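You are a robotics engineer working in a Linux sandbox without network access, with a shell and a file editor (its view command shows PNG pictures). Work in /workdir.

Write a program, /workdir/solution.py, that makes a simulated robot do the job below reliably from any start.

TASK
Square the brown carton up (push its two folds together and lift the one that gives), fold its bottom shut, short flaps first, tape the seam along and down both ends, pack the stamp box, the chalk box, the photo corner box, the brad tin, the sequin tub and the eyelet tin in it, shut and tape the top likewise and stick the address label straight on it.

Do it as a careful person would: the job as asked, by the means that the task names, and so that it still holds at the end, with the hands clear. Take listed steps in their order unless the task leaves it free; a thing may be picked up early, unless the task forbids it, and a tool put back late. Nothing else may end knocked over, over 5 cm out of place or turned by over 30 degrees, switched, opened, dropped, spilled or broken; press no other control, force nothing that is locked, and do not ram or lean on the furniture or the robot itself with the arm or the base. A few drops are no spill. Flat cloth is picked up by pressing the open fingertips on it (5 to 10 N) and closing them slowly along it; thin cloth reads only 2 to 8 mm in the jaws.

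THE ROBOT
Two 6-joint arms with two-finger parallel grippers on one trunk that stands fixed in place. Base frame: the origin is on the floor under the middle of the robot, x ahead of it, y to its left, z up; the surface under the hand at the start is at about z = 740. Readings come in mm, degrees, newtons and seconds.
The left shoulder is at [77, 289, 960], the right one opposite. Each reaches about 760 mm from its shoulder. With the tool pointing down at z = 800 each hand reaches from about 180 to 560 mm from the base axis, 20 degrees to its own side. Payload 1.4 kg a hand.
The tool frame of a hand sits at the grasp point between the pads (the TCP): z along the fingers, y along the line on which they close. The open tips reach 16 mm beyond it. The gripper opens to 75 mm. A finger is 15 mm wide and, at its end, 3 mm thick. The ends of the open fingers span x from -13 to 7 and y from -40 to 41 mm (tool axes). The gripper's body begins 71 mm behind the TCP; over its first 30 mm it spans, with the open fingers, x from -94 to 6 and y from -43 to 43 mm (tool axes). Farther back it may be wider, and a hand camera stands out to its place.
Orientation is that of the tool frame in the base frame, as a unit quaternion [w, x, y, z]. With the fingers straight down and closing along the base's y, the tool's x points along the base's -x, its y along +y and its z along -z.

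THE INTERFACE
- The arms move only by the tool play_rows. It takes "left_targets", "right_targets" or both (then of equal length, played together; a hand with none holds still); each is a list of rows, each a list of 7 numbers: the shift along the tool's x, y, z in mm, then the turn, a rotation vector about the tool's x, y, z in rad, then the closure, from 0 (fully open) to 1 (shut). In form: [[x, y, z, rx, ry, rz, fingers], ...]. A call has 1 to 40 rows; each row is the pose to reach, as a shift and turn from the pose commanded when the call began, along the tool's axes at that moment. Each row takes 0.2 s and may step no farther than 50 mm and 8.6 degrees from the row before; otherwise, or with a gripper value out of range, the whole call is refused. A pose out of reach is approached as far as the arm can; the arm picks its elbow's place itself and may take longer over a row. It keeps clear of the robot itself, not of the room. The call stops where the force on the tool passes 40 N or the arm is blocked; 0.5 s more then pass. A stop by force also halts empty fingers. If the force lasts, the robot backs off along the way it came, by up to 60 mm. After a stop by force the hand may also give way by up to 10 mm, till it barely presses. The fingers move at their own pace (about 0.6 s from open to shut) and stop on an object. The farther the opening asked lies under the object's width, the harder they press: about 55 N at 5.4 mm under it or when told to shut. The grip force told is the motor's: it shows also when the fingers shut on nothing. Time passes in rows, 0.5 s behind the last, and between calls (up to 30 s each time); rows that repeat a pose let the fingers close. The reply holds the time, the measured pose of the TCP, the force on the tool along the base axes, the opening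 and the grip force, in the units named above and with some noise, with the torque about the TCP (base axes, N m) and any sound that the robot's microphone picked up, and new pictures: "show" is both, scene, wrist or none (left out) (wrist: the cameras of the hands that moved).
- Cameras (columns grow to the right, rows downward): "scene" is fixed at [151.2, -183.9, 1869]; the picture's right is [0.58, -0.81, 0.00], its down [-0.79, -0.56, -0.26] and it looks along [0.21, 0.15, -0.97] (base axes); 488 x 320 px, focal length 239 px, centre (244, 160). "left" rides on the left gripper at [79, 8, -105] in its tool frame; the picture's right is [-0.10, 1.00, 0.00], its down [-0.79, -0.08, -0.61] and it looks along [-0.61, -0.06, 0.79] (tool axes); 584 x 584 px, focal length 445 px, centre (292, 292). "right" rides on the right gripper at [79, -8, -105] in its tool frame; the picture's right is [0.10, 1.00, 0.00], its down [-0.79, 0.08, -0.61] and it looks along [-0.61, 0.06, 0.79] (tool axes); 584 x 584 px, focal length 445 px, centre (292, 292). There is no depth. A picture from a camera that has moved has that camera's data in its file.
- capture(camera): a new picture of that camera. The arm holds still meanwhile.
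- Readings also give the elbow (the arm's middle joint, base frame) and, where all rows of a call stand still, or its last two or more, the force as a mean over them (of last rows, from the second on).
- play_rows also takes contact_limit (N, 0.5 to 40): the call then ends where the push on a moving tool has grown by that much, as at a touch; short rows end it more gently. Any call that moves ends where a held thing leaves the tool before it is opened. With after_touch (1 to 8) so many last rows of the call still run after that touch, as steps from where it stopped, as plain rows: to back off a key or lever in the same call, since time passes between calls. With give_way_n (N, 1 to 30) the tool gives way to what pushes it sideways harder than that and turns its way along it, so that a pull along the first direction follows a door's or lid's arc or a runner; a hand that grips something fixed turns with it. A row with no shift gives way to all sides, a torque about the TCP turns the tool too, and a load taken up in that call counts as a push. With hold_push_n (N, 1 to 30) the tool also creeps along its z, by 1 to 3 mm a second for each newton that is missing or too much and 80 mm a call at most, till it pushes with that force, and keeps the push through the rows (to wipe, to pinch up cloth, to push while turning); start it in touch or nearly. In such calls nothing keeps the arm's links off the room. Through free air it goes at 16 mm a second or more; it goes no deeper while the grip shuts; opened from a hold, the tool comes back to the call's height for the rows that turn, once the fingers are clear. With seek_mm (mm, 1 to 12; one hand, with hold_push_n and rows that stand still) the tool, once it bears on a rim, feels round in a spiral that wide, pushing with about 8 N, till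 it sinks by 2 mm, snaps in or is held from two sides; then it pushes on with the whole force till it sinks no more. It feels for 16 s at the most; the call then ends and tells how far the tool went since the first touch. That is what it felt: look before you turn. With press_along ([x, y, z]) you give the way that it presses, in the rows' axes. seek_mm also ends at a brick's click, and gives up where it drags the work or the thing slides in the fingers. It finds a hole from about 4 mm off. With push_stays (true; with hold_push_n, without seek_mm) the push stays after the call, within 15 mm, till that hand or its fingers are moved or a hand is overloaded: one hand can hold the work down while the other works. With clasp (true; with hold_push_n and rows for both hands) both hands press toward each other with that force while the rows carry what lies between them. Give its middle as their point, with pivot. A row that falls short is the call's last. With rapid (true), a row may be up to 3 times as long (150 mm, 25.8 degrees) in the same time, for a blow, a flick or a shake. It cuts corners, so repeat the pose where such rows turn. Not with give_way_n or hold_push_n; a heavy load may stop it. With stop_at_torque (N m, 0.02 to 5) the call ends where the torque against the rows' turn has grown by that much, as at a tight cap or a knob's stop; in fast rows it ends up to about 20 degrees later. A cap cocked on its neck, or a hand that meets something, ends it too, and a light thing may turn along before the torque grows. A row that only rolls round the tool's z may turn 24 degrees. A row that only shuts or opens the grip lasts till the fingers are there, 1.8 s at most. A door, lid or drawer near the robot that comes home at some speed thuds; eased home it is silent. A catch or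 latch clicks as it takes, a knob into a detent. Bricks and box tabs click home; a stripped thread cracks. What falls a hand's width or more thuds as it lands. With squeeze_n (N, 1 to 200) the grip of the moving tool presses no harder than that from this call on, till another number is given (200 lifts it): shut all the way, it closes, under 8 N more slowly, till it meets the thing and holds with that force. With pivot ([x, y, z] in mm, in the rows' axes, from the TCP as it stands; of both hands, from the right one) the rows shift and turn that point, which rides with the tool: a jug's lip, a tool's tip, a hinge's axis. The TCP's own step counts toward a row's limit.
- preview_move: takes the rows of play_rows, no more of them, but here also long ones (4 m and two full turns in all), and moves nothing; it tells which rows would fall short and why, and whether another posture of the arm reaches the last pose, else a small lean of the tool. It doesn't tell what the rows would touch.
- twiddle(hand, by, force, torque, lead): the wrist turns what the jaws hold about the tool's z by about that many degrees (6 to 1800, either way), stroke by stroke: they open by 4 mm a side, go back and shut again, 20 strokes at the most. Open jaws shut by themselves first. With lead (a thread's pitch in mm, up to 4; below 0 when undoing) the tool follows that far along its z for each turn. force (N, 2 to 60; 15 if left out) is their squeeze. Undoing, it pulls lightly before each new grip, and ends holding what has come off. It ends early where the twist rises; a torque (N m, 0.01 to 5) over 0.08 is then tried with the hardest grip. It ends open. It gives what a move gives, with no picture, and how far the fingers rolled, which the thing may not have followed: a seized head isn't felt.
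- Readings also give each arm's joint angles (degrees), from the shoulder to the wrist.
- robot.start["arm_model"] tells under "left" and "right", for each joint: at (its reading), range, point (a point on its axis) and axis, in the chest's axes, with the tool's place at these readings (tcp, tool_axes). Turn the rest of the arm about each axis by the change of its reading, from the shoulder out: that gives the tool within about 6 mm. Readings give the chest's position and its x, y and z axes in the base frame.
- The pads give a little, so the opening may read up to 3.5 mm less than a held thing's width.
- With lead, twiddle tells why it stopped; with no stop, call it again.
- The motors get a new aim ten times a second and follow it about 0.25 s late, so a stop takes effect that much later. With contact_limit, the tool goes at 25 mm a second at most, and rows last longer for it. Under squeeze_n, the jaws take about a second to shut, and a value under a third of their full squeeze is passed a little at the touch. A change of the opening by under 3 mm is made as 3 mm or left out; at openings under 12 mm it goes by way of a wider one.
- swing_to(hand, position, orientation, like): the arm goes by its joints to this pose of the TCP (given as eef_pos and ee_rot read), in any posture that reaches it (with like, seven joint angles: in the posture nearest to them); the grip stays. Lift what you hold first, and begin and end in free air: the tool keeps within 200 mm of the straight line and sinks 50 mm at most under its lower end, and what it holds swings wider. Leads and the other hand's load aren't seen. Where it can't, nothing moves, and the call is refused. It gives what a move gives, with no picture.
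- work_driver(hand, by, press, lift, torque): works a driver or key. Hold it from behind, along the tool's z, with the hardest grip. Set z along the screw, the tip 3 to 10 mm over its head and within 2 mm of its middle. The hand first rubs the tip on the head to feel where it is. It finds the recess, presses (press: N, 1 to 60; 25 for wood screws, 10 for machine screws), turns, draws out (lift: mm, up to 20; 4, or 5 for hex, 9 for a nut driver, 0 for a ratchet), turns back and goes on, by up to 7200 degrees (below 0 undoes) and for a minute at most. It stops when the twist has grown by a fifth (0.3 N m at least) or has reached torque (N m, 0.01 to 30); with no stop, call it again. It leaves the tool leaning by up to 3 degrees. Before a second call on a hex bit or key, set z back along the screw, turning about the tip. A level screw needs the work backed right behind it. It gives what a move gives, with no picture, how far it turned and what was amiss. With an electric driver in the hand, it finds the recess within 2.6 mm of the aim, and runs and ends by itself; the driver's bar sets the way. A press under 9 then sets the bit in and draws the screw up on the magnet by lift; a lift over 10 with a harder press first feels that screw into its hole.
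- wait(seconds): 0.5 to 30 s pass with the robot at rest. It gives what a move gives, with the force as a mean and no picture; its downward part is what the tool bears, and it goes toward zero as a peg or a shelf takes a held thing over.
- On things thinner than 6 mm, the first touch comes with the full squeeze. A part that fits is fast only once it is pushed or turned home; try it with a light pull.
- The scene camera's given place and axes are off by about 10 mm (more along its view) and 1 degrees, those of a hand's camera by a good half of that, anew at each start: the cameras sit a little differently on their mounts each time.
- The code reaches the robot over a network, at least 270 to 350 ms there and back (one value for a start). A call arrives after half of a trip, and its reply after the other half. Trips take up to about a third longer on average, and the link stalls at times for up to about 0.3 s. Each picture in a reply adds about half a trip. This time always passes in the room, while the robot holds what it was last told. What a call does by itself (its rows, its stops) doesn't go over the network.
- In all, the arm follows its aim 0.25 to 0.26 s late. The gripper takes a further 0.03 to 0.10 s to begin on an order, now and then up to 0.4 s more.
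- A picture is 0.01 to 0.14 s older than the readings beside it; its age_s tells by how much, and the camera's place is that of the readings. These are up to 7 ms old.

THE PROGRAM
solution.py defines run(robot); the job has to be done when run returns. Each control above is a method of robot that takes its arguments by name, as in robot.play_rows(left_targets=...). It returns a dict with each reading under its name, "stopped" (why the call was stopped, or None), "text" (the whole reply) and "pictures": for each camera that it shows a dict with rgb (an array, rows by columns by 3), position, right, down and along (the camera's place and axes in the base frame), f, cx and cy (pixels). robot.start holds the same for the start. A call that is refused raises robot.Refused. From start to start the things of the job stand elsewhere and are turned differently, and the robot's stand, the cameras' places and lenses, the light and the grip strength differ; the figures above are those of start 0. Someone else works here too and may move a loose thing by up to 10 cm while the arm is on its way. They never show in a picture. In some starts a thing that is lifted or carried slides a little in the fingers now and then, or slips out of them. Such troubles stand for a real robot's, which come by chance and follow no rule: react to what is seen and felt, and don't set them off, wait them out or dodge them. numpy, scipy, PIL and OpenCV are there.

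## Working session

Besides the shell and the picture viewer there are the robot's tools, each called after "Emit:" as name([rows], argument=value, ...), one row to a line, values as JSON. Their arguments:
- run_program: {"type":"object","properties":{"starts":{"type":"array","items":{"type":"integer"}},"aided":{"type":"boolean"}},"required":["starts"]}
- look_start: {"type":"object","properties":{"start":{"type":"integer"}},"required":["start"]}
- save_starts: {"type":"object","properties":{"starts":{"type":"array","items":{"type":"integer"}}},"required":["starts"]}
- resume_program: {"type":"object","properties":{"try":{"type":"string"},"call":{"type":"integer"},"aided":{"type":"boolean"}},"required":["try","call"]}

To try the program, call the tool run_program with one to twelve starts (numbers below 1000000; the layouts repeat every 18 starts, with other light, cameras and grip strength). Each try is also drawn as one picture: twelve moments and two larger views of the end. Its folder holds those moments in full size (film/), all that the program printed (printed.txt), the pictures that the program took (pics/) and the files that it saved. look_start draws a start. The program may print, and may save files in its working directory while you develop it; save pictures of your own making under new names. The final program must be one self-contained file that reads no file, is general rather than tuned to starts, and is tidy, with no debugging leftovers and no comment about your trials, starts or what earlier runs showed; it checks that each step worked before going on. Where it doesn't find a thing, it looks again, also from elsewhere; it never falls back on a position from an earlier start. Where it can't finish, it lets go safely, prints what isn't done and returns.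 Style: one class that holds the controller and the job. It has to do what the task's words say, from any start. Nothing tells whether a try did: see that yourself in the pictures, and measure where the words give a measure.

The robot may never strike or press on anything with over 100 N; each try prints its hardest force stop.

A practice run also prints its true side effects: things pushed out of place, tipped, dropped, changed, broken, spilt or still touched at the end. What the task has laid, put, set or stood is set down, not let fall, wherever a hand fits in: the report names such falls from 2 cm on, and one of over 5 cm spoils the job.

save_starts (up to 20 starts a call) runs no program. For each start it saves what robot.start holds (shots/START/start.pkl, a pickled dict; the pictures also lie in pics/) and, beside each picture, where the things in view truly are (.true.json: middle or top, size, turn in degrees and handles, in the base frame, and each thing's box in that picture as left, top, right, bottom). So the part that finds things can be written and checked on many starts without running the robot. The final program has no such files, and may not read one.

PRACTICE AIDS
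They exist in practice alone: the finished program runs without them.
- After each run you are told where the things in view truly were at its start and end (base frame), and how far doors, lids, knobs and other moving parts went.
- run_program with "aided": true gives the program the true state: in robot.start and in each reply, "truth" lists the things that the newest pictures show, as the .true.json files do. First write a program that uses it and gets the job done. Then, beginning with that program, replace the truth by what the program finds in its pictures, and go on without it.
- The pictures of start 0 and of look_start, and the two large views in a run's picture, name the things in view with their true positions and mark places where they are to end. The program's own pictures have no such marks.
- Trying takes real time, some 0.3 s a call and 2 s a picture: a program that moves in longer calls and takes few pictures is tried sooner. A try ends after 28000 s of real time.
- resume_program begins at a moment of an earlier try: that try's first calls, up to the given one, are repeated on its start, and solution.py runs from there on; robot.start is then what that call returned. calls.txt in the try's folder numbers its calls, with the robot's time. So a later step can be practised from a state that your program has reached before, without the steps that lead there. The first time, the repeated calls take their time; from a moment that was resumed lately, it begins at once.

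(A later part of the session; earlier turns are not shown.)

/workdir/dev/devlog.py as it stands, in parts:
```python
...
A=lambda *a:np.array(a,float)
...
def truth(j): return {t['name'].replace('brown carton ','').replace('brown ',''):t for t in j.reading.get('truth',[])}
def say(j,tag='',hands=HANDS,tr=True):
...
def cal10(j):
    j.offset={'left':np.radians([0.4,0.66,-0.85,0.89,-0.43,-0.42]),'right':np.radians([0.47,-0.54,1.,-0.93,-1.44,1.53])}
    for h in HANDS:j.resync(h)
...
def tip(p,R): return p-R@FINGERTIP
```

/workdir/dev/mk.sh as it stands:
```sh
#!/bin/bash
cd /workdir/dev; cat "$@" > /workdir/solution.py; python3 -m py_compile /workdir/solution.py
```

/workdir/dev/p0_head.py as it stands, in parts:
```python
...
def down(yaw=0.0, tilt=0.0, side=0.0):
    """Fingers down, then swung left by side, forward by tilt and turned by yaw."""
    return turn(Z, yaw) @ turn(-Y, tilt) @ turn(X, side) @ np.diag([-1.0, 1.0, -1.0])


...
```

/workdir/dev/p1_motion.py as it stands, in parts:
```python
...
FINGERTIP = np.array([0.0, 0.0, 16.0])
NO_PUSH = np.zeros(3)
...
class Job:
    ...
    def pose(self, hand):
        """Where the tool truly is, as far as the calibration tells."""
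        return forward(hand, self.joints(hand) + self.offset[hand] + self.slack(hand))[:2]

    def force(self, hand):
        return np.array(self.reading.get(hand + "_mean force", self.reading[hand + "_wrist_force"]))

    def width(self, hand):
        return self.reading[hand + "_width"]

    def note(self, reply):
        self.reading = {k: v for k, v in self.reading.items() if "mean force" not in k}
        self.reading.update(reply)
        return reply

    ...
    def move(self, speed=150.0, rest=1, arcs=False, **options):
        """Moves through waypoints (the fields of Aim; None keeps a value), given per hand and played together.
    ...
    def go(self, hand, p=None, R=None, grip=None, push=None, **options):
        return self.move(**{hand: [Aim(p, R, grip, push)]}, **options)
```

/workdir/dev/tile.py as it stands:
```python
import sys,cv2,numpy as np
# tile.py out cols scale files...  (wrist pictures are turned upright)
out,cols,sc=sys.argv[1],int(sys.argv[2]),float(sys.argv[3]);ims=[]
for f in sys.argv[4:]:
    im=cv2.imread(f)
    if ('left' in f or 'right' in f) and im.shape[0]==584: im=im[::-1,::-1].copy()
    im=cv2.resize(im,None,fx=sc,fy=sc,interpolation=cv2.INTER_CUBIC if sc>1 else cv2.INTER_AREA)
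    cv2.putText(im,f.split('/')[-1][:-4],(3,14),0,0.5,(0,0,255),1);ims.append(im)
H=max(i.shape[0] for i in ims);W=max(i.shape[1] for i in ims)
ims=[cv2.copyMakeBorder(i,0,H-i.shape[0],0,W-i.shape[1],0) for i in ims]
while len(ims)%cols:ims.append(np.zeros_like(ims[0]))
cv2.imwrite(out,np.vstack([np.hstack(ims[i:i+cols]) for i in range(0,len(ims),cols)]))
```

Emit:
run_program(starts=[10], aided=true)

```text
start 10: the program ran to its end; ended at 44 s after 13 calls; force stops 0; side effects: swap carton right is still touched; swap carton left is still touched; swap gun is still touched; picture: runs/014_start10/film.png
truly, at the start (base frame, mm): brown carton middle [425.0, 120.0, 743.0], turned -90.0 degrees; stamp box middle [292.0, -210.0, 756.0], turned -115.0 degrees; brown carton inside top [380.0, 120.0, 825.0], turned -90.0 degrees; chalk box middle [455.0, -221.0, 752.0], turned 52.0 degrees; photo corner box middle [447.0, -447.0, 757.0], turned -46.0 degrees; brad tin middle [598.0, -246.0, 752.0], turned -57.0 degrees; sequin tub middle [318.0, -399.0, 759.0], turned -71.0 degrees; eyelet tin middle [584.0, 459.0, 755.0], turned -74.0 degrees; address label middle [545.0, -358.0, 815.0], turned -90.0 degrees; brown carton left bottom flap middle [338.0, 150.0, 750.0], turned to 0.0 degrees (shut 90.0, open 0.0); brown carton front bottom flap middle [334.0, 120.0, 743.0], turned to 0.0 degrees (shut 90.0, open 0.0); brown carton left wall middle [425.0, 150.0, 750.0], turned to 2.0 degrees (shut 90.0, open 0.0); brown carton back bottom flap middle [334.0, -40.0, 753.0], turned to 0.0 degrees (shut 90.0, open 0.0); brown carton back wall middle [425.0, -40.0, 753.0], turned to 178.0 degrees (shut 90.0, open 0.0); brown carton left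 top flap middle [512.0, 150.0, 750.0], turned to 0.0 degrees (shut 90.0, open 0.0); brown carton front top flap middle [516.0, 120.0, 743.0], turned to 0.0 degrees (shut 90.0, open 0.0)
truly, at the end (base frame, mm): brown carton middle [426.0, 101.0, 758.0], turned -90.0 degrees; stamp box middle [292.0, -210.0, 756.0], turned -115.0 degrees; brown carton inside top [381.0, 112.0, 839.0], turned -90.0 degrees; chalk box middle [378.0, -280.0, 751.0], turned 48.0 degrees; brad tin middle [598.0, -246.0, 752.0], turned -57.0 degrees; eyelet tin middle [584.0, 459.0, 755.0], turned -74.0 degrees; brown carton left wall middle [426.0, 153.0, 801.0], turned to 35.4 degrees (shut 90.0, open 0.0); brown carton right wall middle [425.0, -67.0, 828.0], turned to 35.4 degrees (shut 90.0, open 0.0); red tape gun middle [451.0, 316.0, 769.0], turned 0.0 degrees; brown carton left bottom flap middle [339.0, 154.0, 801.0], turned to 0.0 degrees (shut 90.0, open 0.0); brown carton left top flap middle [514.0, 153.0, 801.0], turned to 0.0 degrees (shut 90.0, open 0.0); brown carton back wall middle [425.0, -15.0, 871.0], turned to 144.6 degrees (shut 90.0, open 0.0); brown carton right bottom flap middle [337.0, -67.0, 828.0], turned to -0.0 degrees (shut 90.0, open 0.0); brown carton back bottom flap middle [334.0, -14.0, 871.0], turned to 0.0 degrees (shut 90.0, open 0.0); brown carton front bottom flap middle [334.0, 102.0, 758.0], turned to 0.1 degrees (shut 90.0, open 0.0); brown carton front top flap middle [517.0, 100.0, 758.0], turned to 0.0 degrees (shut 90.0, open 0.0)
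truly, parts that move: brown carton left bottom flap turns from 90 (shut) to 0 (open) degrees: 0 at the start, 0 to 0 on the way, 0 at the end; brown carton front bottom flap turns from 90 (shut) to 0 (open) degrees: 0 at the start, 0 to 0.1 on the way, 0.1 at the end; brown carton left wall turns from 90 (shut) to 0 (open) degrees: 2 at the start, 2 to 59.5 on the way, 35.4 at the end; brown carton back bottom flap turns from 90 (shut) to 0 (open) degrees: 0 at the start, 0 to 0 on the way, 0 at the end; brown carton back wall turns from 90 (shut) to 0 (open) degrees: 178 at the start, 120.5 to 178 on the way, 144.6 at the end; brown carton left top flap turns from 90 (shut) to 0 (open) degrees: 0 at the start, 0 to 0 on the way, 0 at the end; brown carton front top flap turns from 90 (shut) to 0 (open) degrees: 0 at the start, 0 to 0 on the way, 0 at the end; brown carton back top flap turns from 90 (shut) to 0 (open) degrees: 0 at the start, 0 to 0 on the way, 0 at the end
[4 21] t=9 | l p[423. 220. 756.] e[-2.1 -1.6  0.9] er0.5 F[-3. 20.  9.] w0 | r p[ 421. -158.  758.] e[-4.3 12.1 -0.2] er2.9 F[  3. -18.  -1.] w0
      bB:0 bT:0 bW:178 lB:0 lT:0 lW:2 carton[425.0, 108.0, 743.0] y-90.0 t0
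[5 15] t=12 | l p[425. 214. 757.] e[ 0.2 -8.4  2.3] er2.3 F[-2. 18.  8.] w0 | r p[ 423. -161.  796.] e[-1.8  7.  -0.5] er1.4 F[ 10. -10.  -1.] w0
      bB:0 bT:0 bW:164 lB:0 lT:0 lW:16 rB:-0 carton[427.0, 101.0, 744.0] y-90.0 t0
[6 30] t=16 | l p[425. 217. 756.] e[ 0.4 -4.7  1.2] er1.6 F[-2.  7.  8.] w0 | r p[ 424. -150.  833.] e[-1.4  4.8  0.2] er1.0 F[ 3. -6. -2.] w0
      bB:0 bW:149 fB:0 lB:0 lT:0 lW:31 rB:-0 carton[427.0, 100.0, 744.0] y-89.0 t0
[7 45] t=19 | l p[425. 219. 756.] e[ 0.4 -3.3  1.1] er1.4 F[-1.  4.  8.] w0 | r p[ 424. -130.  863.] e[-1.1  1.3 -1. ] er0.8 F[ 1. -3. -3.] w0
      bB:0 bW:135 fB:0 fT:0 lB:0 lT:0 lW:45 rB:-0 carton[427.0, 100.0, 744.0] y-89.0 t0
[8 60] t=22 | l p[426. 219. 756.] e[ 0.8 -3.   1.1] er1.4 F[1. 2. 8.] w0 | r p[ 426. -101.  885.] e[ 1.4 -1.1 -0.9] er0.7 F[ 6. -3. -1.] w0
      bB:0 bW:120 fB:0 fT:0 lB:0 lT:0 lW:60 rB:-0 carton[428.0, 99.0, 744.0] y-89.0 t0
[9 75] t=25 | l p[426. 219. 756.] e[ 0.7 -2.8  0.8] er1.4 F[1. 2. 8.] w0 | r p[426. -59. 906.] e[0.8 2.4 5.2] er1.2 F[-7. -4. -1.] w0
      bB:0 bW:122 lB:0 lT:0 lW:58 rB:-0 rW:58 carton[428.0, 101.0, 766.0] y-89.0 t11
[10 90] t=28 | l p[425. 220. 755.] e[ 0.5 -2.1  0.1] er1.2 F[0. 2. 9.] w0 | r p[426. -20. 907.] e[ 0.8 -0.1  3.3] er0.6 F[-9. -6.  1.] w0
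      bB:0 bW:130 lB:0 lT:0 lW:50 rB:-0 rW:50 carton[427.0, 109.0, 790.0] y-89.0 t25
[11 back] t=31 | l p[425. 220. 755.] e[ 0.5 -2.2  0.2] er1.2 F[1. 2. 8.] w0 | r p[ 423. -133.  884.] e[-2.4 -2.6 -8.2] er1.0 F[ 9.  1. -2.] w0
      bB:0 bW:145 fB:0 fT:0 lB:0 lT:0 lW:35 rB:-0 carton[426.0, 101.0, 758.0] y-90.0 t8
[13 wait] t=43 | l p[426. 220. 755.] e[ 0.6 -2.4  0.2] er1.2 F[1. 2. 8.] w0 | r p[ 422. -133.  884.] e[-3.  -2.9 -8. ] er1.0 F[ 8.  1. -2.] w0
      bB:0 bW:145 fB:0 fT:0 lB:0 lT:0 lW:35 rB:-0 carton[426.0, 101.0, 758.0] y-90.0 t8
```

View /workdir/runs/014_start10/film.png

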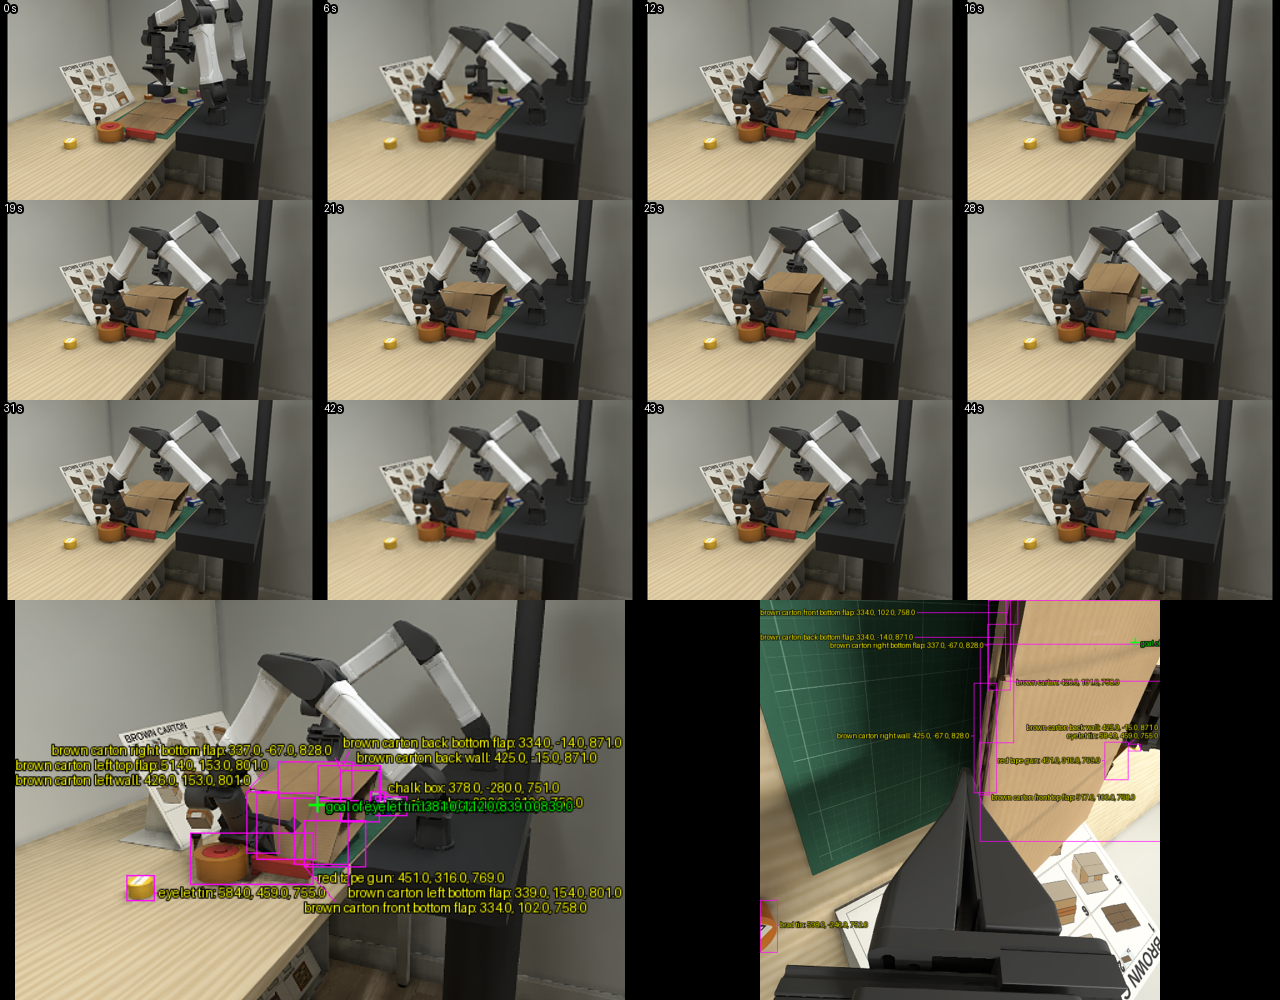

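```bash
cd /workdir/dev; cat > e5.py <<'EOF'
def experiment(j):
    cal10(j)
    x=425;yl=230;yh=10
    RL=down(0,0,-18);RR=down(0,0,0)
    j.move(left=[(tip(A(x,yl+10,830),RL),RL,1)],right=[(tip(A(x,-165,830),RR),RR,1)],arcs=True)
    j.move(left=[(tip(A(x,yl+6,741),RL),RL,1)],right=[(tip(A(x,-160,741),RR),RR,1)],speed=80)
    yl-=18;yh-=18;RL=down(0,0,-28)
    j.move(left=[(tip(A(x,yl+3,741),RL),RL,1)],right=[(tip(A(x,yh-164,741),RR),RR,1)],speed=40)
    F=21
    j.move(left=[(tip(A(x,yl+2,741),RL),RL,1,A(0,-F,-4))],right=[(tip(A(x,yh-162,742),RR),RR,1,A(0,F,0))],speed=40,rest=3);say(j,str(F))
    def rp(th,s,F,yh,tilt=0,deep=0):
        R=down(0,tilt,s);t=np.radians(th)
        c=A(x,yh-160*np.cos(t),745+160*np.sin(t))
        e=np.arctan2(160*np.sin(t),220+160*np.cos(t))
        return (tip(c+A(0,-3-deep*.2,-4-deep),R),R,1,F*A(0,np.cos(e),-np.sin(e)))
    def lp(F,yh): return (tip(A(x,yh+222,741),RL),RL,1,A(0,-F,-2))
    j.move(right=[rp(5,0,21,yh),rp(10,0,18,yh),rp(15,0,15,yh)],speed=25,rest=2,show='scene');say(j,'15')
    if truth(j)['back wall']['now']>172:return
    j.move(right=[rp(22,0,10,yh-5),rp(30,0,8,yh-15),rp(45,0,5,yh-40,10,3),rp(60,0,4,yh-75,20,5)],left=[lp(10,yh-5),lp(8,yh-15),lp(4,yh-40),lp(3,yh-75)],speed=40,rest=2,show='scene');say(j,'60')
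    yh-=100
    j.move(right=[rp(75,0,3,yh,25,5)],left=[lp(2,yh)],speed=40,rest=2,show='scene');say(j,'75')
    j.move(right=[rp(90,0,3,yh,30,5)],speed=40,rest=2,show='scene');say(j,'90')
    j.move(left=[(tip(A(x,yh+280,760),RL),RL,1,NO_PUSH),(tip(A(x,yh+380,900),RL),RL,1,NO_PUSH)],show='scene');say(j,'left away')
    for th in(105,115):
        j.move(right=[rp(th,0,3,yh,30,5)],speed=40,rest=2,show='scene');say(j,str(th))
    j.move(right=[rp(t,0,0,yh,30,5) for t in(105,90,75,60)],speed=60,rest=2,show='scene');say(j,'back')
    j.note(j.robot.wait(seconds=10));j.go('right',show='scene');say(j,'wait')
EOF
./mk.sh p0_head.py p1_motion.py devlog.py e5.py
```

```text
(no output)
```

Emit:
run_program(starts=[10], aided=true)

```text
start 10: the program ran to its end; ended at 13 s after 5 calls; force stops 0; side effects: swap carton is still touched; swap carton back is still touched; picture: runs/015_start10/film.png
truly, at the start (base frame, mm): brown carton middle [425.0, 120.0, 743.0], turned -90.0 degrees; stamp box middle [292.0, -210.0, 756.0], turned -115.0 degrees; brown carton inside top [380.0, 120.0, 825.0], turned -90.0 degrees; chalk box middle [455.0, -221.0, 752.0], turned 52.0 degrees; photo corner box middle [447.0, -447.0, 757.0], turned -46.0 degrees; brad tin middle [598.0, -246.0, 752.0], turned -57.0 degrees; sequin tub middle [318.0, -399.0, 759.0], turned -71.0 degrees; eyelet tin middle [584.0, 459.0, 755.0], turned -74.0 degrees; address label middle [545.0, -358.0, 815.0], turned -90.0 degrees; brown carton left bottom flap middle [338.0, 150.0, 750.0], turned to 0.0 degrees (shut 90.0, open 0.0); brown carton front bottom flap middle [334.0, 120.0, 743.0], turned to 0.0 degrees (shut 90.0, open 0.0); brown carton left wall middle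 [425.0, 150.0, 750.0], turned to 2.0 degrees (shut 90.0, open 0.0); brown carton back bottom flap middle [334.0, -40.0, 753.0], turned to 0.0 degrees (shut 90.0, open 0.0); brown carton back wall middle [425.0, -40.0, 753.0], turned to 178.0 degrees (shut 90.0, open 0.0); brown carton left top flap middle [512.0, 150.0, 750.0], turned to 0.0 degrees (shut 90.0, open 0.0); brown carton front top flap middle [516.0, 120.0, 743.0], turned to 0.0 degrees (shut 90.0, open 0.0)
truly, at the end (base frame, mm): brown carton middle [426.0, 109.0, 753.0], turned -89.0 degrees; stamp box middle [292.0, -210.0, 756.0], turned -115.0 degrees; brown carton inside top [382.0, 116.0, 835.0], turned -89.0 degrees; chalk box middle [455.0, -221.0, 752.0], turned 52.0 degrees; photo corner box middle [447.0, -447.0, 757.0], turned -46.0 degrees; brad tin middle [598.0, -246.0, 752.0], turned -57.0 degrees; eyelet tin middle [584.0, 459.0, 755.0], turned -74.0 degrees; brown carton right wall middle [429.0, -80.0, 774.0], turned to 2.0 degrees (shut 90.0, open 0.0); brown carton left wall middle [426.0, 140.0, 757.0], turned to 2.0 degrees (shut 90.0, open 0.0); red tape gun middle [448.0, 323.0, 769.0], turned 0.0 degrees; brown carton back wall middle [428.0, -49.0, 778.0], turned to 178.0 degrees (shut 90.0, open 0.0); brown carton right bottom flap middle [341.0, -81.0, 774.0], turned to -0.0 degrees (shut 90.0, open 0.0); brown carton left bottom flap middle [339.0, 138.0, 757.0], turned to 0.0 degrees (shut 90.0, open 0.0); brown carton left top flap middle [514.0, 141.0, 757.0], turned to 0.0 degrees (shut 90.0, open 0.0); brown carton back bottom flap middle [337.0, -51.0, 778.0], turned to 0.0 degrees (shut 90.0, open 0.0); brown carton front bottom flap middle [335.0, 108.0,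 753.0], turned to 0.0 degrees (shut 90.0, open 0.0)
truly, parts that move: brown carton left bottom flap turns from 90 (shut) to 0 (open) degrees: 0 at the start, 0 to 0 on the way, 0 at the end; brown carton front bottom flap turns from 90 (shut) to 0 (open) degrees: 0 at the start, 0 to 0 on the way, 0 at the end; brown carton left wall turns from 90 (shut) to 0 (open) degrees: 2 at the start, 2 to 2 on the way, 2 at the end; brown carton back bottom flap turns from 90 (shut) to 0 (open) degrees: 0 at the start, 0 to 0 on the way, 0 at the end; brown carton back wall turns from 90 (shut) to 0 (open) degrees: 178 at the start, 178 to 178 on the way, 178 at the end; brown carton left top flap turns from 90 (shut) to 0 (open) degrees: 0 at the start, 0 to 0 on the way, 0 at the end; brown carton front top flap turns from 90 (shut) to 0 (open) degrees: 0 at the start, 0 to 0 on the way, 0 at the end; brown carton back top flap turns from 90 (shut) to 0 (open) degrees: 0 at the start, 0 to 0 on the way, 0 at the end
[4 21] t=9 | l p[422. 220. 755.] e[-2.6 -1.6  0.3] er0.4 F[-1. 20.  9.] w0 | r p[ 421. -158.  758.] e[-4.2 12.2 -0.2] er2.9 F[  7. -17.  -1.] w0
      bB:0 bW:178 fB:0 lB:0 lT:0 lW:2 carton[425.0, 109.0, 743.0] y-90.0 t0
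[5 15] t=12 | l p[422. 220. 755.] e[-2.6 -1.7  0.3] er0.5 F[-0. 21.  9.] w0 | r p[ 425. -157.  793.] e[ 0.   8.3 -5.8] er2.8 F[ -0. -15.  -4.] w0
      bB:0 bT:0 bW:178 fB:0 lB:0 lT:0 lW:2 carton[426.0, 109.0, 753.0] y-89.0 t5
```

```bash
cd /workdir/dev; cat > e6.py <<'EOF'
def experiment(j):
    cal10(j)
    x=425;yl=230
    RL=down(0,0,-18);RR=down(0,0,5)
    j.move(left=[(tip(A(x,yl+10,830),RL),RL,1)],right=[(tip(A(x,-165,830),RR),RR,1)],arcs=True)
    j.move(left=[(tip(A(x,yl+6,742),RL),RL,1)],right=[(tip(A(x,-158,742),RR),RR,1)],speed=80)
    j.move(right=[(tip(A(x,-260,742),RR),RR,1)],speed=60)
    j.move(left=[(tip(A(x,yl-45,742),RL),RL,1)],speed=60,show='scene');say(j)
    def trial(sl,gap,dn):
        c=truth(j)['carton'];yl=c['centre'][1]+110;x=c['centre'][0];sk=np.tan(np.radians(c['yaw']+90))
        RL=down(0,0,sl);RR=down(0,0,0);g=1-gap/75
        zl=741+(gap+5)/2*np.sin(np.radians(-sl));yl+=gap/2
        xl=x-110*sk;xr=x+270*sk
        j.move(left=[(tip(A(xl,yl+12,760),RL),RL,g,NO_PUSH),(tip(A(xl,yl+7,zl),RL),RL,g,A(0,0,-dn))],right=[(tip(A(xr,yl-395,760),RR),RR,1,NO_PUSH),(tip(A(xr,yl-390,742),RR),RR,1)],speed=80)
        print(f"sl{sl} gap{gap} dn{dn} w{j.width('left')}:",end=' ')
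        for F in(12,17,22,27):
            j.move(left=[(tip(A(xl,yl+1-F*.3,zl),RL),RL,g,A(0,-F,-dn))],right=[(tip(A(xr,yl-gap/2-382+F*.2,742),RR),RR,1,A(0,F,0))],speed=40,rest=1)
            z=(j.pose('left')[0]+j.pose('left')[1]@FINGERTIP)[2]-zl;Fr=j.force('right')[1]
            j.move(right=[(j.aim['right'].p+[0,0,16],)],speed=20,rest=2,show='scene')
            T=truth(j);th=180-T['back wall']['now']
            print(f"| F{F}({-Fr:.0f}) dz{z:.1f} th{th:.1f} t{T['carton']['tilt']}",end=' ')
            j.move(right=[(j.aim['right'].p-[0,0,16],)],speed=40,rest=0)
            if th>4:break
        j.move(left=[(None,None,None,A(0,-5,-2)),(tip(A(xl,yl+8,745),RL),RL,g,NO_PUSH)],right=[(None,None,None,A(0,5,0)),(tip(A(xr,yl-390,745),RR),RR,1,NO_PUSH)],speed=60,show='scene')
        T=truth(j);print('| rest %.1f'%(180-T['back wall']['now']))
        if T['back wall']['now']<177.7:
            R=down(0,0,0);p=j.aim['left'].p
            j.move(left=[(p+[0,0,40],),(tip(A(x,yl-160,790),R),R,1),(tip(A(x,yl-160,750),R),R,1,A(0,0,-5)),(tip(A(x,yl-160,790),R),R,1,NO_PUSH),(p+[0,0,40],RL)],show='scene')
    for sl,gap,dn in[(-24,0,0),(-24,0,3),(-30,0,0),(-30,0,3),(-36,0,0),(-36,0,3),(-24,4,0),(-24,4,3),(-24,7,0),(-24,7,3),(-30,4,0),(-30,4,3),(-18,7,3),(-18,10,3)]:
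            trial(sl,gap,dn)
EOF
./mk.sh p0_head.py p1_motion.py devlog.py e6.py
```

```text
(no output)
```

Emit:
run_program(starts=[10], aided=true)

```text
start 10: the program ran to its end; ended at 337 s after 179 calls; force stops 0; side effects: swap gun is still touched; picture: runs/016_start10/film.png
truly, at the start (base frame, mm): brown carton middle [425.0, 120.0, 743.0], turned -90.0 degrees; stamp box middle [292.0, -210.0, 756.0], turned -115.0 degrees; brown carton inside top [380.0, 120.0, 825.0], turned -90.0 degrees; chalk box middle [455.0, -221.0, 752.0], turned 52.0 degrees; photo corner box middle [447.0, -447.0, 757.0], turned -46.0 degrees; brad tin middle [598.0, -246.0, 752.0], turned -57.0 degrees; sequin tub middle [318.0, -399.0, 759.0], turned -71.0 degrees; eyelet tin middle [584.0, 459.0, 755.0], turned -74.0 degrees; address label middle [545.0, -358.0, 815.0], turned -90.0 degrees; brown carton left bottom flap middle [338.0, 150.0, 750.0], turned to 0.0 degrees (shut 90.0, open 0.0); brown carton front bottom flap middle [334.0, 120.0, 743.0], turned to 0.0 degrees (shut 90.0, open 0.0); brown carton left wall middle [425.0, 150.0, 750.0], turned to 2.0 degrees (shut 90.0, open 0.0); brown carton back bottom flap middle [334.0, -40.0, 753.0], turned to 0.0 degrees (shut 90.0, open 0.0); brown carton back wall middle [425.0, -40.0, 753.0], turned to 178.0 degrees (shut 90.0, open 0.0); brown carton left top flap middle [512.0, 150.0, 750.0], turned to 0.0 degrees (shut 90.0, open 0.0); brown carton front top flap middle [516.0, 120.0, 743.0], turned to 0.0 degrees (shut 90.0, open 0.0)
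truly, at the end (base frame, mm): brown carton middle [440.0, 106.0, 743.0], turned -72.0 degrees; stamp box middle [287.0, -238.0, 755.0], turned -109.0 degrees; brown carton inside top [397.0, 92.0, 825.0], turned -72.0 degrees; chalk box middle [535.0, -243.0, 751.0], turned 46.0 degrees; photo corner box middle [447.0, -447.0, 757.0], turned -46.0 degrees; brad tin middle [599.0, -248.0, 752.0], turned -54.0 degrees; eyelet tin middle [584.0, 459.0, 755.0], turned -74.0 degrees; address label middle [545.0, -358.0, 815.0], turned -90.0 degrees; red tape gun middle [454.0, 379.0, 769.0], turned -2.0 degrees; label feeder middle [571.0, -358.0, 777.0], turned -90.0 degrees; brown carton left top flap middle [513.0, 162.0, 750.0], turned to 0.1 degrees (shut 90.0, open 0.0); brown carton left wall middle [430.0, 135.0, 750.0], turned to 2.0 degrees (shut 90.0, open 0.0); brown carton front top flap middle [527.0, 134.0, 743.0], turned to 0.1 degrees (shut 90.0, open 0.0); brown carton left bottom flap middle [347.0, 107.0, 750.0], turned to 0.1 degrees (shut 90.0, open 0.0); brown carton back bottom flap middle [403.0, -74.0, 753.0], turned to 0.2 degrees (shut 90.0, open 0.0); brown carton back wall middle [490.0, -46.0, 753.0], turned to 178.0 degrees (shut 90.0, open 0.0)
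truly, parts that move: brown carton left bottom flap turns from 90 (shut) to 0 (open) degrees: 0 at the start, 0 to 0.1 on the way, 0.1 at the end; brown carton front bottom flap turns from 90 (shut) to 0 (open) degrees: 0 at the start, 0 to 0.1 on the way, 0 at the end; brown carton left wall turns from 90 (shut) to 0 (open) degrees: 2 at the start, 2 to 7.8 on the way, 2 at the end; brown carton back bottom flap turns from 90 (shut) to 0 (open) degrees: 0 at the start, 0 to 0.2 on the way, 0.2 at the end; brown carton back wall turns from 90 (shut) to 0 (open) degrees: 178 at the start, 172.2 to 178 on the way, 178 at the end; brown carton left top flap turns from 90 (shut) to 0 (open) degrees: 0 at the start, 0 to 0.1 on the way, 0.1 at the end; brown carton front top flap turns from 90 (shut) to 0 (open) degrees: 0 at the start, 0 to 0.1 on the way, 0.1 at the end; brown carton back top flap turns from 90 (shut) to 0 (open) degrees: 0 at the start, 0 to 0 on the way, 0 at the end
[4 ] t=10 | l p[421. 189. 757.] e[-3.8 -0.8 -0.4] er0.9 F[-6.  2.  4.] w0 | r p[ 423. -254.  755.] e[-2.   7.8 -2.9] er2.6 F[ 9.  0. -2.] w0
      bW:178 fB:0 fT:0 lB:0 lT:0 lW:2 carton[426.0, 73.0, 743.0] y-91.0 t0
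sl-24 gap0 dn0 w0.0: | F12(16) dz2.9 th2.0 t2 | F17(19) dz3.0 th2.0 t2 | F22(23) dz3.4 th2.0 t2 | F27(29) dz3.7 th7.0 t0 | rest 2.0
sl-24 gap0 dn3 w0.0: | F12(14) dz-0.9 th2.0 t2 | F17(18) dz-0.5 th2.0 t2 | F22(22) dz-0.1 th7.8 t0 | rest 2.0
sl-30 gap0 dn0 w0.0: | F12(16) dz4.7 th2.0 t2 | F17(19) dz5.5 th2.0 t1 | F22(25) dz5.8 th2.0 t1 | F27(29) dz6.3 th2.0 t1 | rest 2.0
sl-30 gap0 dn3 w0.0: | F12(14) dz-0.9 th2.0 t2 | F17(16) dz-0.3 th2.0 t2 | F22(23) dz-0.1 th7.5 t0 | rest 2.0
sl-36 gap0 dn0 w0.0: | F12(16) dz1.8 th2.0 t2 | F17(21) dz2.0 th2.0 t1 | F22(24) dz2.4 th5.6 t0 | rest 2.0
sl-36 gap0 dn3 w0.0: | F12(16) dz-1.1 th2.0 t2 | F17(18) dz-0.7 th6.6 t0 | rest 2.0
sl-24 gap4 dn0 w4.1: | F12(14) dz4.2 th2.0 t2 | F17(17) dz5.7 th2.0 t2 | F22(22) dz6.0 th2.0 t2 | F27(28) dz6.7 th2.0 t2 | rest 2.0
sl-24 gap4 dn3 w3.8: | F12(14) dz-0.2 th2.0 t2 | F17(19) dz0.5 th2.0 t2 | F22(22) dz0.7 th2.0 t2 | F27(27) dz1.0 th2.1 t2 | rest 2.0
sl-24 gap7 dn0 w7.9: | F12(15) dz2.2 th2.0 t2 | F17(19) dz2.7 th2.0 t1 | F22(23) dz4.9 th5.8 t0 | rest 2.0
sl-24 gap7 dn3 w7.7: | F12(13) dz-0.1 th2.0 t1 | F17(16) dz0.0 th2.0 t1 | F22(20) dz0.3 th2.0 t1 | F27(26) dz0.4 th2.0 t1 | rest 2.0
sl-30 gap4 dn0 w4.8: | F12(15) dz3.7 th2.0 t2 | F17(17) dz4.2 th2.0 t2 | F22(24) dz4.5 th6.9 t0 | rest 2.0
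sl-30 gap4 dn3 w5.5: | F12(14) dz2.3 th2.0 t1 | F17(19) dz3.0 th2.0 t1 | F22(21) dz3.3 th2.0 t1 | F27(27) dz3.5 th2.0 t1 | rest 2.0
sl-18 gap7 dn3 w7.2: | F12(14) dz-0.3 th2.0 t2 | F17(18) dz-0.0 th2.0 t1 | F22(20) dz0.1 th2.0 t2 | F27(26) dz0.4 th2.0 t2 | rest 2.0
sl-18 gap10 dn3 w10.1: | F12(13) dz-0.4 th2.0 t1 | F17(15) dz-0.2 th2.0 t1 | F22(22) dz0.1 th2.0 t1   TEXT 177 stops so far: 1 | stopped in row 6 (right hand): the arm was blocked (hand on something outside); the commanded pose is now the measured one
| F27(26) dz0.4 th2.1 t3   TEXT 178 stops so far: 1
  TEXT 179 stops so far: 1
| rest 2.0
```

```bash
cd /workdir/dev; python3 - <<'EOF'
s=open('e5.py').read()
s=s.replace("RL=down(0,0,-28)","RL=down(0,0,-32)").replace("yl-=18;yh-=18","yl-=22;yh-=22")
s=s.replace("j.move(left=[(tip(A(x,yl+3,741),RL),RL,1)],right","j.move(left=[(tip(A(x,yl+3,743),RL),RL,1,A(0,-3,0))],right")
s=s.replace("F=21","F=25").replace("A(x,yl+2,741),RL),RL,1,A(0,-F,-4))],right=[(tip(A(x,yh-162,742)","A(x,yl-6,742),RL),RL,1,A(0,-F,-3))],right=[(tip(A(x,yh-157,742)").replace("rp(5,0,21,yh),rp(10,0,18,yh)","rp(5,0,25,yh+4),rp(10,0,22,yh+3)")
open('e5.py','w').write(s)
EOF
./mk.sh p0_head.py p1_motion.py devlog.py e5.py
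```

```text
(no output)
```

Emit:
run_program(starts=[10], aided=true)

```text
start 10: the program ran to its end; ended at 48 s after 14 calls; force stops 0; side effects: none; picture: runs/017_start10/film.png
truly, at the start (base frame, mm): brown carton middle [425.0, 120.0, 743.0], turned -90.0 degrees; stamp box middle [292.0, -210.0, 756.0], turned -115.0 degrees; brown carton inside top [380.0, 120.0, 825.0], turned -90.0 degrees; chalk box middle [455.0, -221.0, 752.0], turned 52.0 degrees; photo corner box middle [447.0, -447.0, 757.0], turned -46.0 degrees; brad tin middle [598.0, -246.0, 752.0], turned -57.0 degrees; sequin tub middle [318.0, -399.0, 759.0], turned -71.0 degrees; eyelet tin middle [584.0, 459.0, 755.0], turned -74.0 degrees; address label middle [545.0, -358.0, 815.0], turned -90.0 degrees; brown carton left bottom flap middle [338.0, 150.0, 750.0], turned to 0.0 degrees (shut 90.0, open 0.0); brown carton front bottom flap middle [334.0, 120.0, 743.0], turned to 0.0 degrees (shut 90.0, open 0.0); brown carton left wall middle [425.0, 150.0, 750.0], turned to 2.0 degrees (shut 90.0, open 0.0); brown carton back bottom flap middle [334.0, -40.0, 753.0], turned to 0.0 degrees (shut 90.0, open 0.0); brown carton back wall middle [425.0, -40.0, 753.0], turned to 178.0 degrees (shut 90.0, open 0.0); brown carton left top flap middle [512.0, 150.0, 750.0], turned to 0.0 degrees (shut 90.0, open 0.0); brown carton front top flap middle [516.0, 120.0, 743.0], turned to 0.0 degrees (shut 90.0, open 0.0)
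truly, at the end (base frame, mm): brown carton middle [418.0, 142.0, 766.0], turned -94.0 degrees; stamp box middle [292.0, -210.0, 756.0], turned -115.0 degrees; brown carton inside top [372.0, 128.0, 846.0], turned -94.0 degrees; chalk box middle [455.0, -221.0, 752.0], turned 52.0 degrees; photo corner box middle [447.0, -447.0, 757.0], turned -46.0 degrees; brad tin middle [598.0, -246.0, 752.0], turned -57.0 degrees; sequin tub middle [318.0, -399.0, 759.0], turned -71.0 degrees; eyelet tin middle [584.0, 459.0, 755.0], turned -74.0 degrees; address label middle [545.0, -358.0, 815.0], turned -90.0 degrees; red tape gun middle [449.0, 299.0, 769.0], turned 10.0 degrees; brown carton left wall middle [420.0, 169.0, 797.0], turned to 14.7 degrees (shut 90.0, open 0.0); brown carton left top flap middle [507.0, 163.0, 797.0], turned to 0.0 degrees (shut 90.0, open 0.0); brown carton left bottom flap middle [333.0, 175.0, 797.0], turned to -0.1 degrees (shut 90.0, open 0.0); brown carton right wall middle [404.0, -46.0, 747.0], turned to 14.7 degrees (shut 90.0, open 0.0); brown carton back wall middle [406.0, -18.0, 777.0], turned to 165.3 degrees (shut 90.0, open 0.0); brown carton right top flap middle [492.0, -52.0, 747.0], turned to 0.9 degrees (shut 90.0, open 0.0)
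truly, parts that move: brown carton left bottom flap turns from 90 (shut) to 0 (open) degrees: 0 at the start, -0.1 to 0 on the way, -0.1 at the end; brown carton front bottom flap turns from 90 (shut) to 0 (open) degrees: 0 at the start, 0 to 1 on the way, 1 at the end; brown carton left wall turns from 90 (shut) to 0 (open) degrees: 2 at the start, 2 to 69.7 on the way, 14.7 at the end; brown carton back bottom flap turns from 90 (shut) to 0 (open) degrees: 0 at the start, -0.1 to 0 on the way, -0.1 at the end; brown carton back wall turns from 90 (shut) to 0 (open) degrees: 178 at the start, 110.3 to 178 on the way, 165.3 at the end; brown carton left top flap turns from 90 (shut) to 0 (open) degrees: 0 at the start, 0 to 0 on the way, 0 at the end; brown carton front top flap turns from 90 (shut) to 0 (open) degrees: 0 at the start, 0 to 0.7 on the way, 0.7 at the end; brown carton back top flap turns from 90 (shut) to 0 (open) degrees: 0 at the start, 0 to 0 on the way, -0 at the end
[4 25] t=10 | l p[422. 214. 758.] e[-2.9  3.2  2.6] er0.4 F[-4. 28.  9.] w0 | r p[ 423. -162.  759.] e[-1.6  6.9  0.5] er3.0 F[ -5. -28.  -1.] w0
      bB:0 bT:0 bW:178 lB:0 lT:0 lW:2 carton[425.0, 102.0, 744.0] y-89.0 t0
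[5 15] t=13 | l p[424. 202. 759.] e[-1.3 -8.3  3.6] er1.5 F[-2. 23.  7.] w0 | r p[ 424. -172.  797.] e[-1.2 -2.1 -1.4] er0.6 F[ -0. -18.  -2.] w0
      bB:0 bT:0 bW:163 lB:0 lT:0 lW:17 rB:-0 carton[426.0, 89.0, 744.0] y-90.0 t1
[6 60] t=18 | l p[426. 168. 755.] e[ 0.6 24.5  0.2] er3.2 F[-3. 15. 10.] w0 | r p[ 414. -165.  884.] e[-5.4  6.4 -5.6] er2.2 F[ 8. -0.  1.] w0
      bB:0 bW:132 fB:0 fT:0 lB:0 lT:0 lW:48 rB:-0 carton[425.0, 52.0, 748.0] y-91.0 t2
[7 75] t=20 | l p[426. 165. 756.] e[ 0.8 46.6  1.1] er8.1 F[-5. 19. 15.] w0 | r p[ 412. -159.  899.] e[-6.5 -1.5 -6.5] er1.9 F[ 8. -1.  1.] w0
      bB:0 bW:132 fB:0 fT:0 lB:0 lT:0 lW:48 rB:-0 carton[425.0, 51.0, 753.0] y-91.0 t5
[8 90] t=23 | l p[426. 165. 756.] e[ 0.8 46.5  1.1] er8.3 F[-5. 18. 15.] w0 | r p[ 409. -120.  903.] e[-8.  -3.8 -6.6] er2.2 F[ 1. -3.  1.] w0
      bB:0 bW:110 fB:0 lB:0 lT:0 lW:70 rB:-0 rW:70 carton[424.0, 50.0, 744.0] y-92.0 t0
[9 left away] t=26 | l p[426. 278. 910.] e[ 1.4  2.  -3.6] er0.6 F[-0.  0. -4.] w0 | r p[ 413. -111.  905.] e[-4.3  4.7 -4.7] er0.8 F[-0. -1. -2.] w0
      bB:-0 bT:-0 bW:165 lB:-0 lT:0 lW:15 carton[418.0, 142.0, 766.0] y-94.0 t12
[10 105] t=29 | l p[426. 278. 910.] e[ 1.5  2.  -3.1] er0.6 F[ 1. -0. -4.] w0 | r p[413. -63. 900.] e[-3.7 11.7 -4.9] er2.9 F[-6. -6. -2.] w0
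      bB:-0 bT:-0 bW:165 lB:-0 lT:0 lW:15 carton[418.0, 142.0, 766.0] y-94.0 t12
[11 115] t=31 | l p[427. 278. 911.] e[ 1.6  2.  -2.6] er0.5 F[ 1. -0. -4.] w0 | r p[412. -38. 888.] e[-5.4 10.7 -6.5] er2.9 F[-6. -7. -1.] w0
      bB:-0 bT:-0 bW:165 lT:0 lW:15 rB:1 carton[418.0, 142.0, 766.0] y-94.0 t12
[12 back] t=36 | l p[427. 278. 912.] e[ 1.9  1.9 -2. ] er0.5 F[ 1. -0. -3.] w0 | r p[ 414. -198.  885.] e[-2.8 -2.1 -3.3] er0.9 F[7. 4. 0.] w0
      bW:165 fB:1 fT:1 lB:-0 lT:0 lW:15 carton[418.0, 142.0, 766.0] y-94.0 t12
[14 wait] t=48 | l p[428. 279. 913.] e[ 3.   2.4 -0.3] er0.6 F[ 2. -1. -3.] w0 | r p[ 413. -198.  885.] e[-3.7 -2.3 -3.5] er0.9 F[ 6.  3. -0.] w0
      bW:165 fB:1 fT:1 lB:-0 lT:0 lW:15 carton[418.0, 142.0, 766.0] y-94.0 t12
```

```bash
cd /workdir/runs/017_start10; ls film; python3 ../../dev/tile.py ../../v/a.png 2 1 film/03* film/04* film/05* film/06*
```

```text
00_0s.png
01_6s.png
02_13s.png
03_18s.png
04_20s.png
05_23s.png
06_29s.png
07_31s.png
08_36s.png
09_47s.png
10_48s.png
11_48s.png
```

View /workdir/v/a.png

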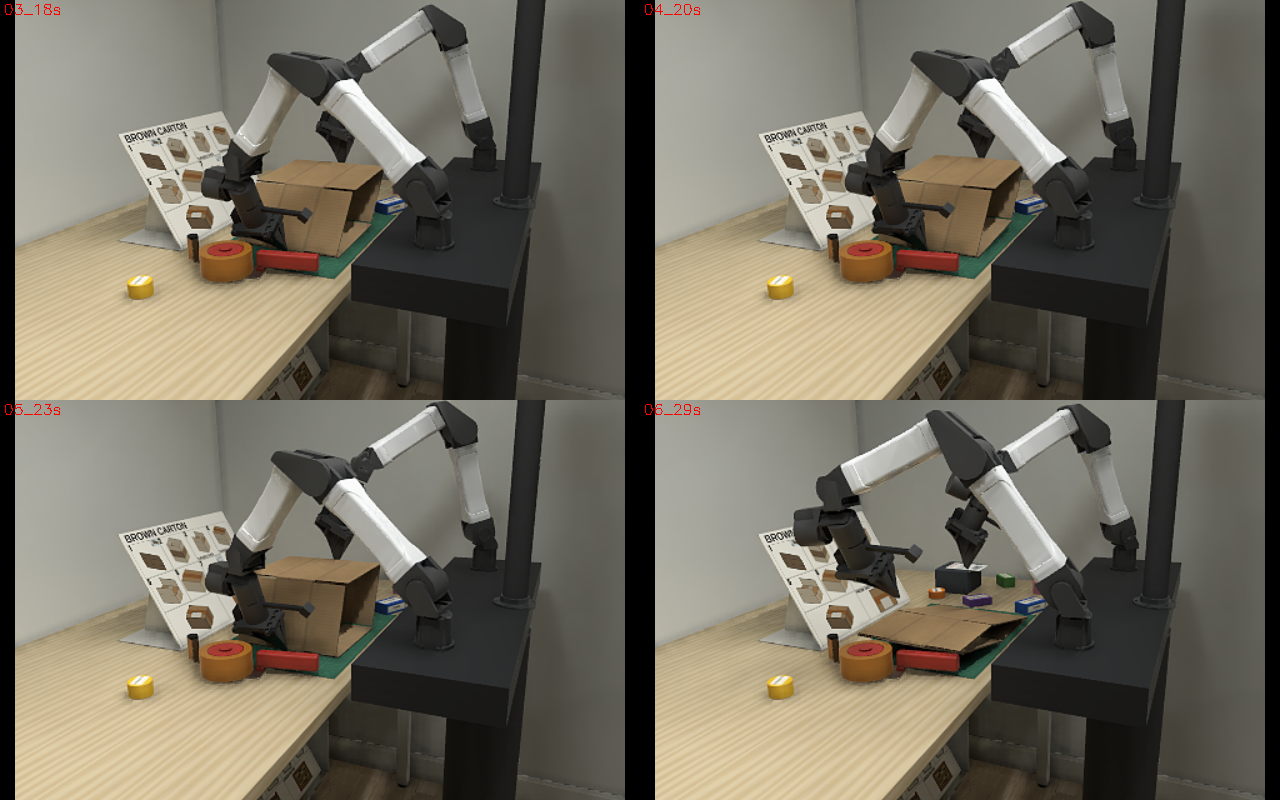

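```bash
cd /workdir/dev; cat > e5.py <<'EOF'
def TH(j):
    T=truth(j)
    return [T[n]['now'] for n in('left wall','right wall') if n in T][0] if 'back wall' not in T else 180-T['back wall']['now']
def experiment(j):
    cal10(j)
    x=425;yl=230;yh=10
    RL=down(0,0,-15);RR=down(0,0,0)
    j.move(left=[(tip(A(x,yl+10,830),RL),RL,1)],right=[(tip(A(x,-165,830),RR),RR,1)],arcs=True)
    j.move(left=[(tip(A(x,yl+6,741),RL),RL,1)],right=[(tip(A(x,-160,742),RR),RR,1)],speed=80)
    yl-=45;yh-=45;R1=down(0,0,-35)
    j.move(left=[(tip(A(x,yl+3,743),RL),RL,1,A(0,-1,0)),(tip(A(x,yl+3,742),R1),R1,1,A(0,-1,-2))],right=[(tip(A(x,yh-166,742),RR),RR,1)],speed=50)
    F=25;RL=R1
    j.move(left=[(tip(A(x,yl-6,742),RL),RL,1,A(0,-F,-3))],right=[(tip(A(x,yh-157,742),RR),RR,1,A(0,F,0))],speed=40,rest=1);say(j,str(F))
    def rp(th,F,yh,tilt=0,deep=0,s=0):
        R=down(0,tilt,s);t=np.radians(th)
        c=A(x,yh-160*np.cos(t),745+160*np.sin(t))
        e=np.arctan2(160*np.sin(t),220+160*np.cos(t))
        return (tip(c+A(0,-3-deep*.2,-4-deep),R),R,1,F*A(0,np.cos(e),-np.sin(e)))
    def lp(F,yh,s=-35):
        RL=down(0,0,s);return (tip(A(x,yh+222,742),RL),RL,1,A(0,-F,-1))
    j.move(right=[rp(5,25,yh+4),rp(10,22,yh+3),rp(15,15,yh)],speed=25,rest=2,show='scene');say(j,'15')
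    if TH(j)<8:return
    j.move(right=[rp(22,10,yh-5),rp(30,8,yh-15),rp(45,5,yh-30,10,5),rp(60,4,yh-60,20,8)],left=[lp(10,yh-5),lp(8,yh-15),lp(4,yh-30),lp(3,yh-60)],speed=40,rest=2,show='scene');say(j,'60')
    yh-=60
    def release(th):
        j.move(right=[rp(t,0,yh,min(30,t/3),8) for t in np.arange(th,14,-10)],speed=100,rest=2,show='scene');say(j,'back from %d'%th)
    for th,w in[(90,0),(90,30),(105,0)]:
        j.move(right=[rp(t,3,yh,min(30,t/3),8) for t in np.arange(30,th+1,15)],left=[lp(3,yh,-35-max(0,th-85))],speed=60,rest=2,show='scene');say(j,str(th))
        if w:j.note(j.robot.wait(seconds=w))
        release(th)
EOF
./mk.sh p0_head.py p1_motion.py devlog.py e5.py
```

```text
(no output)
```

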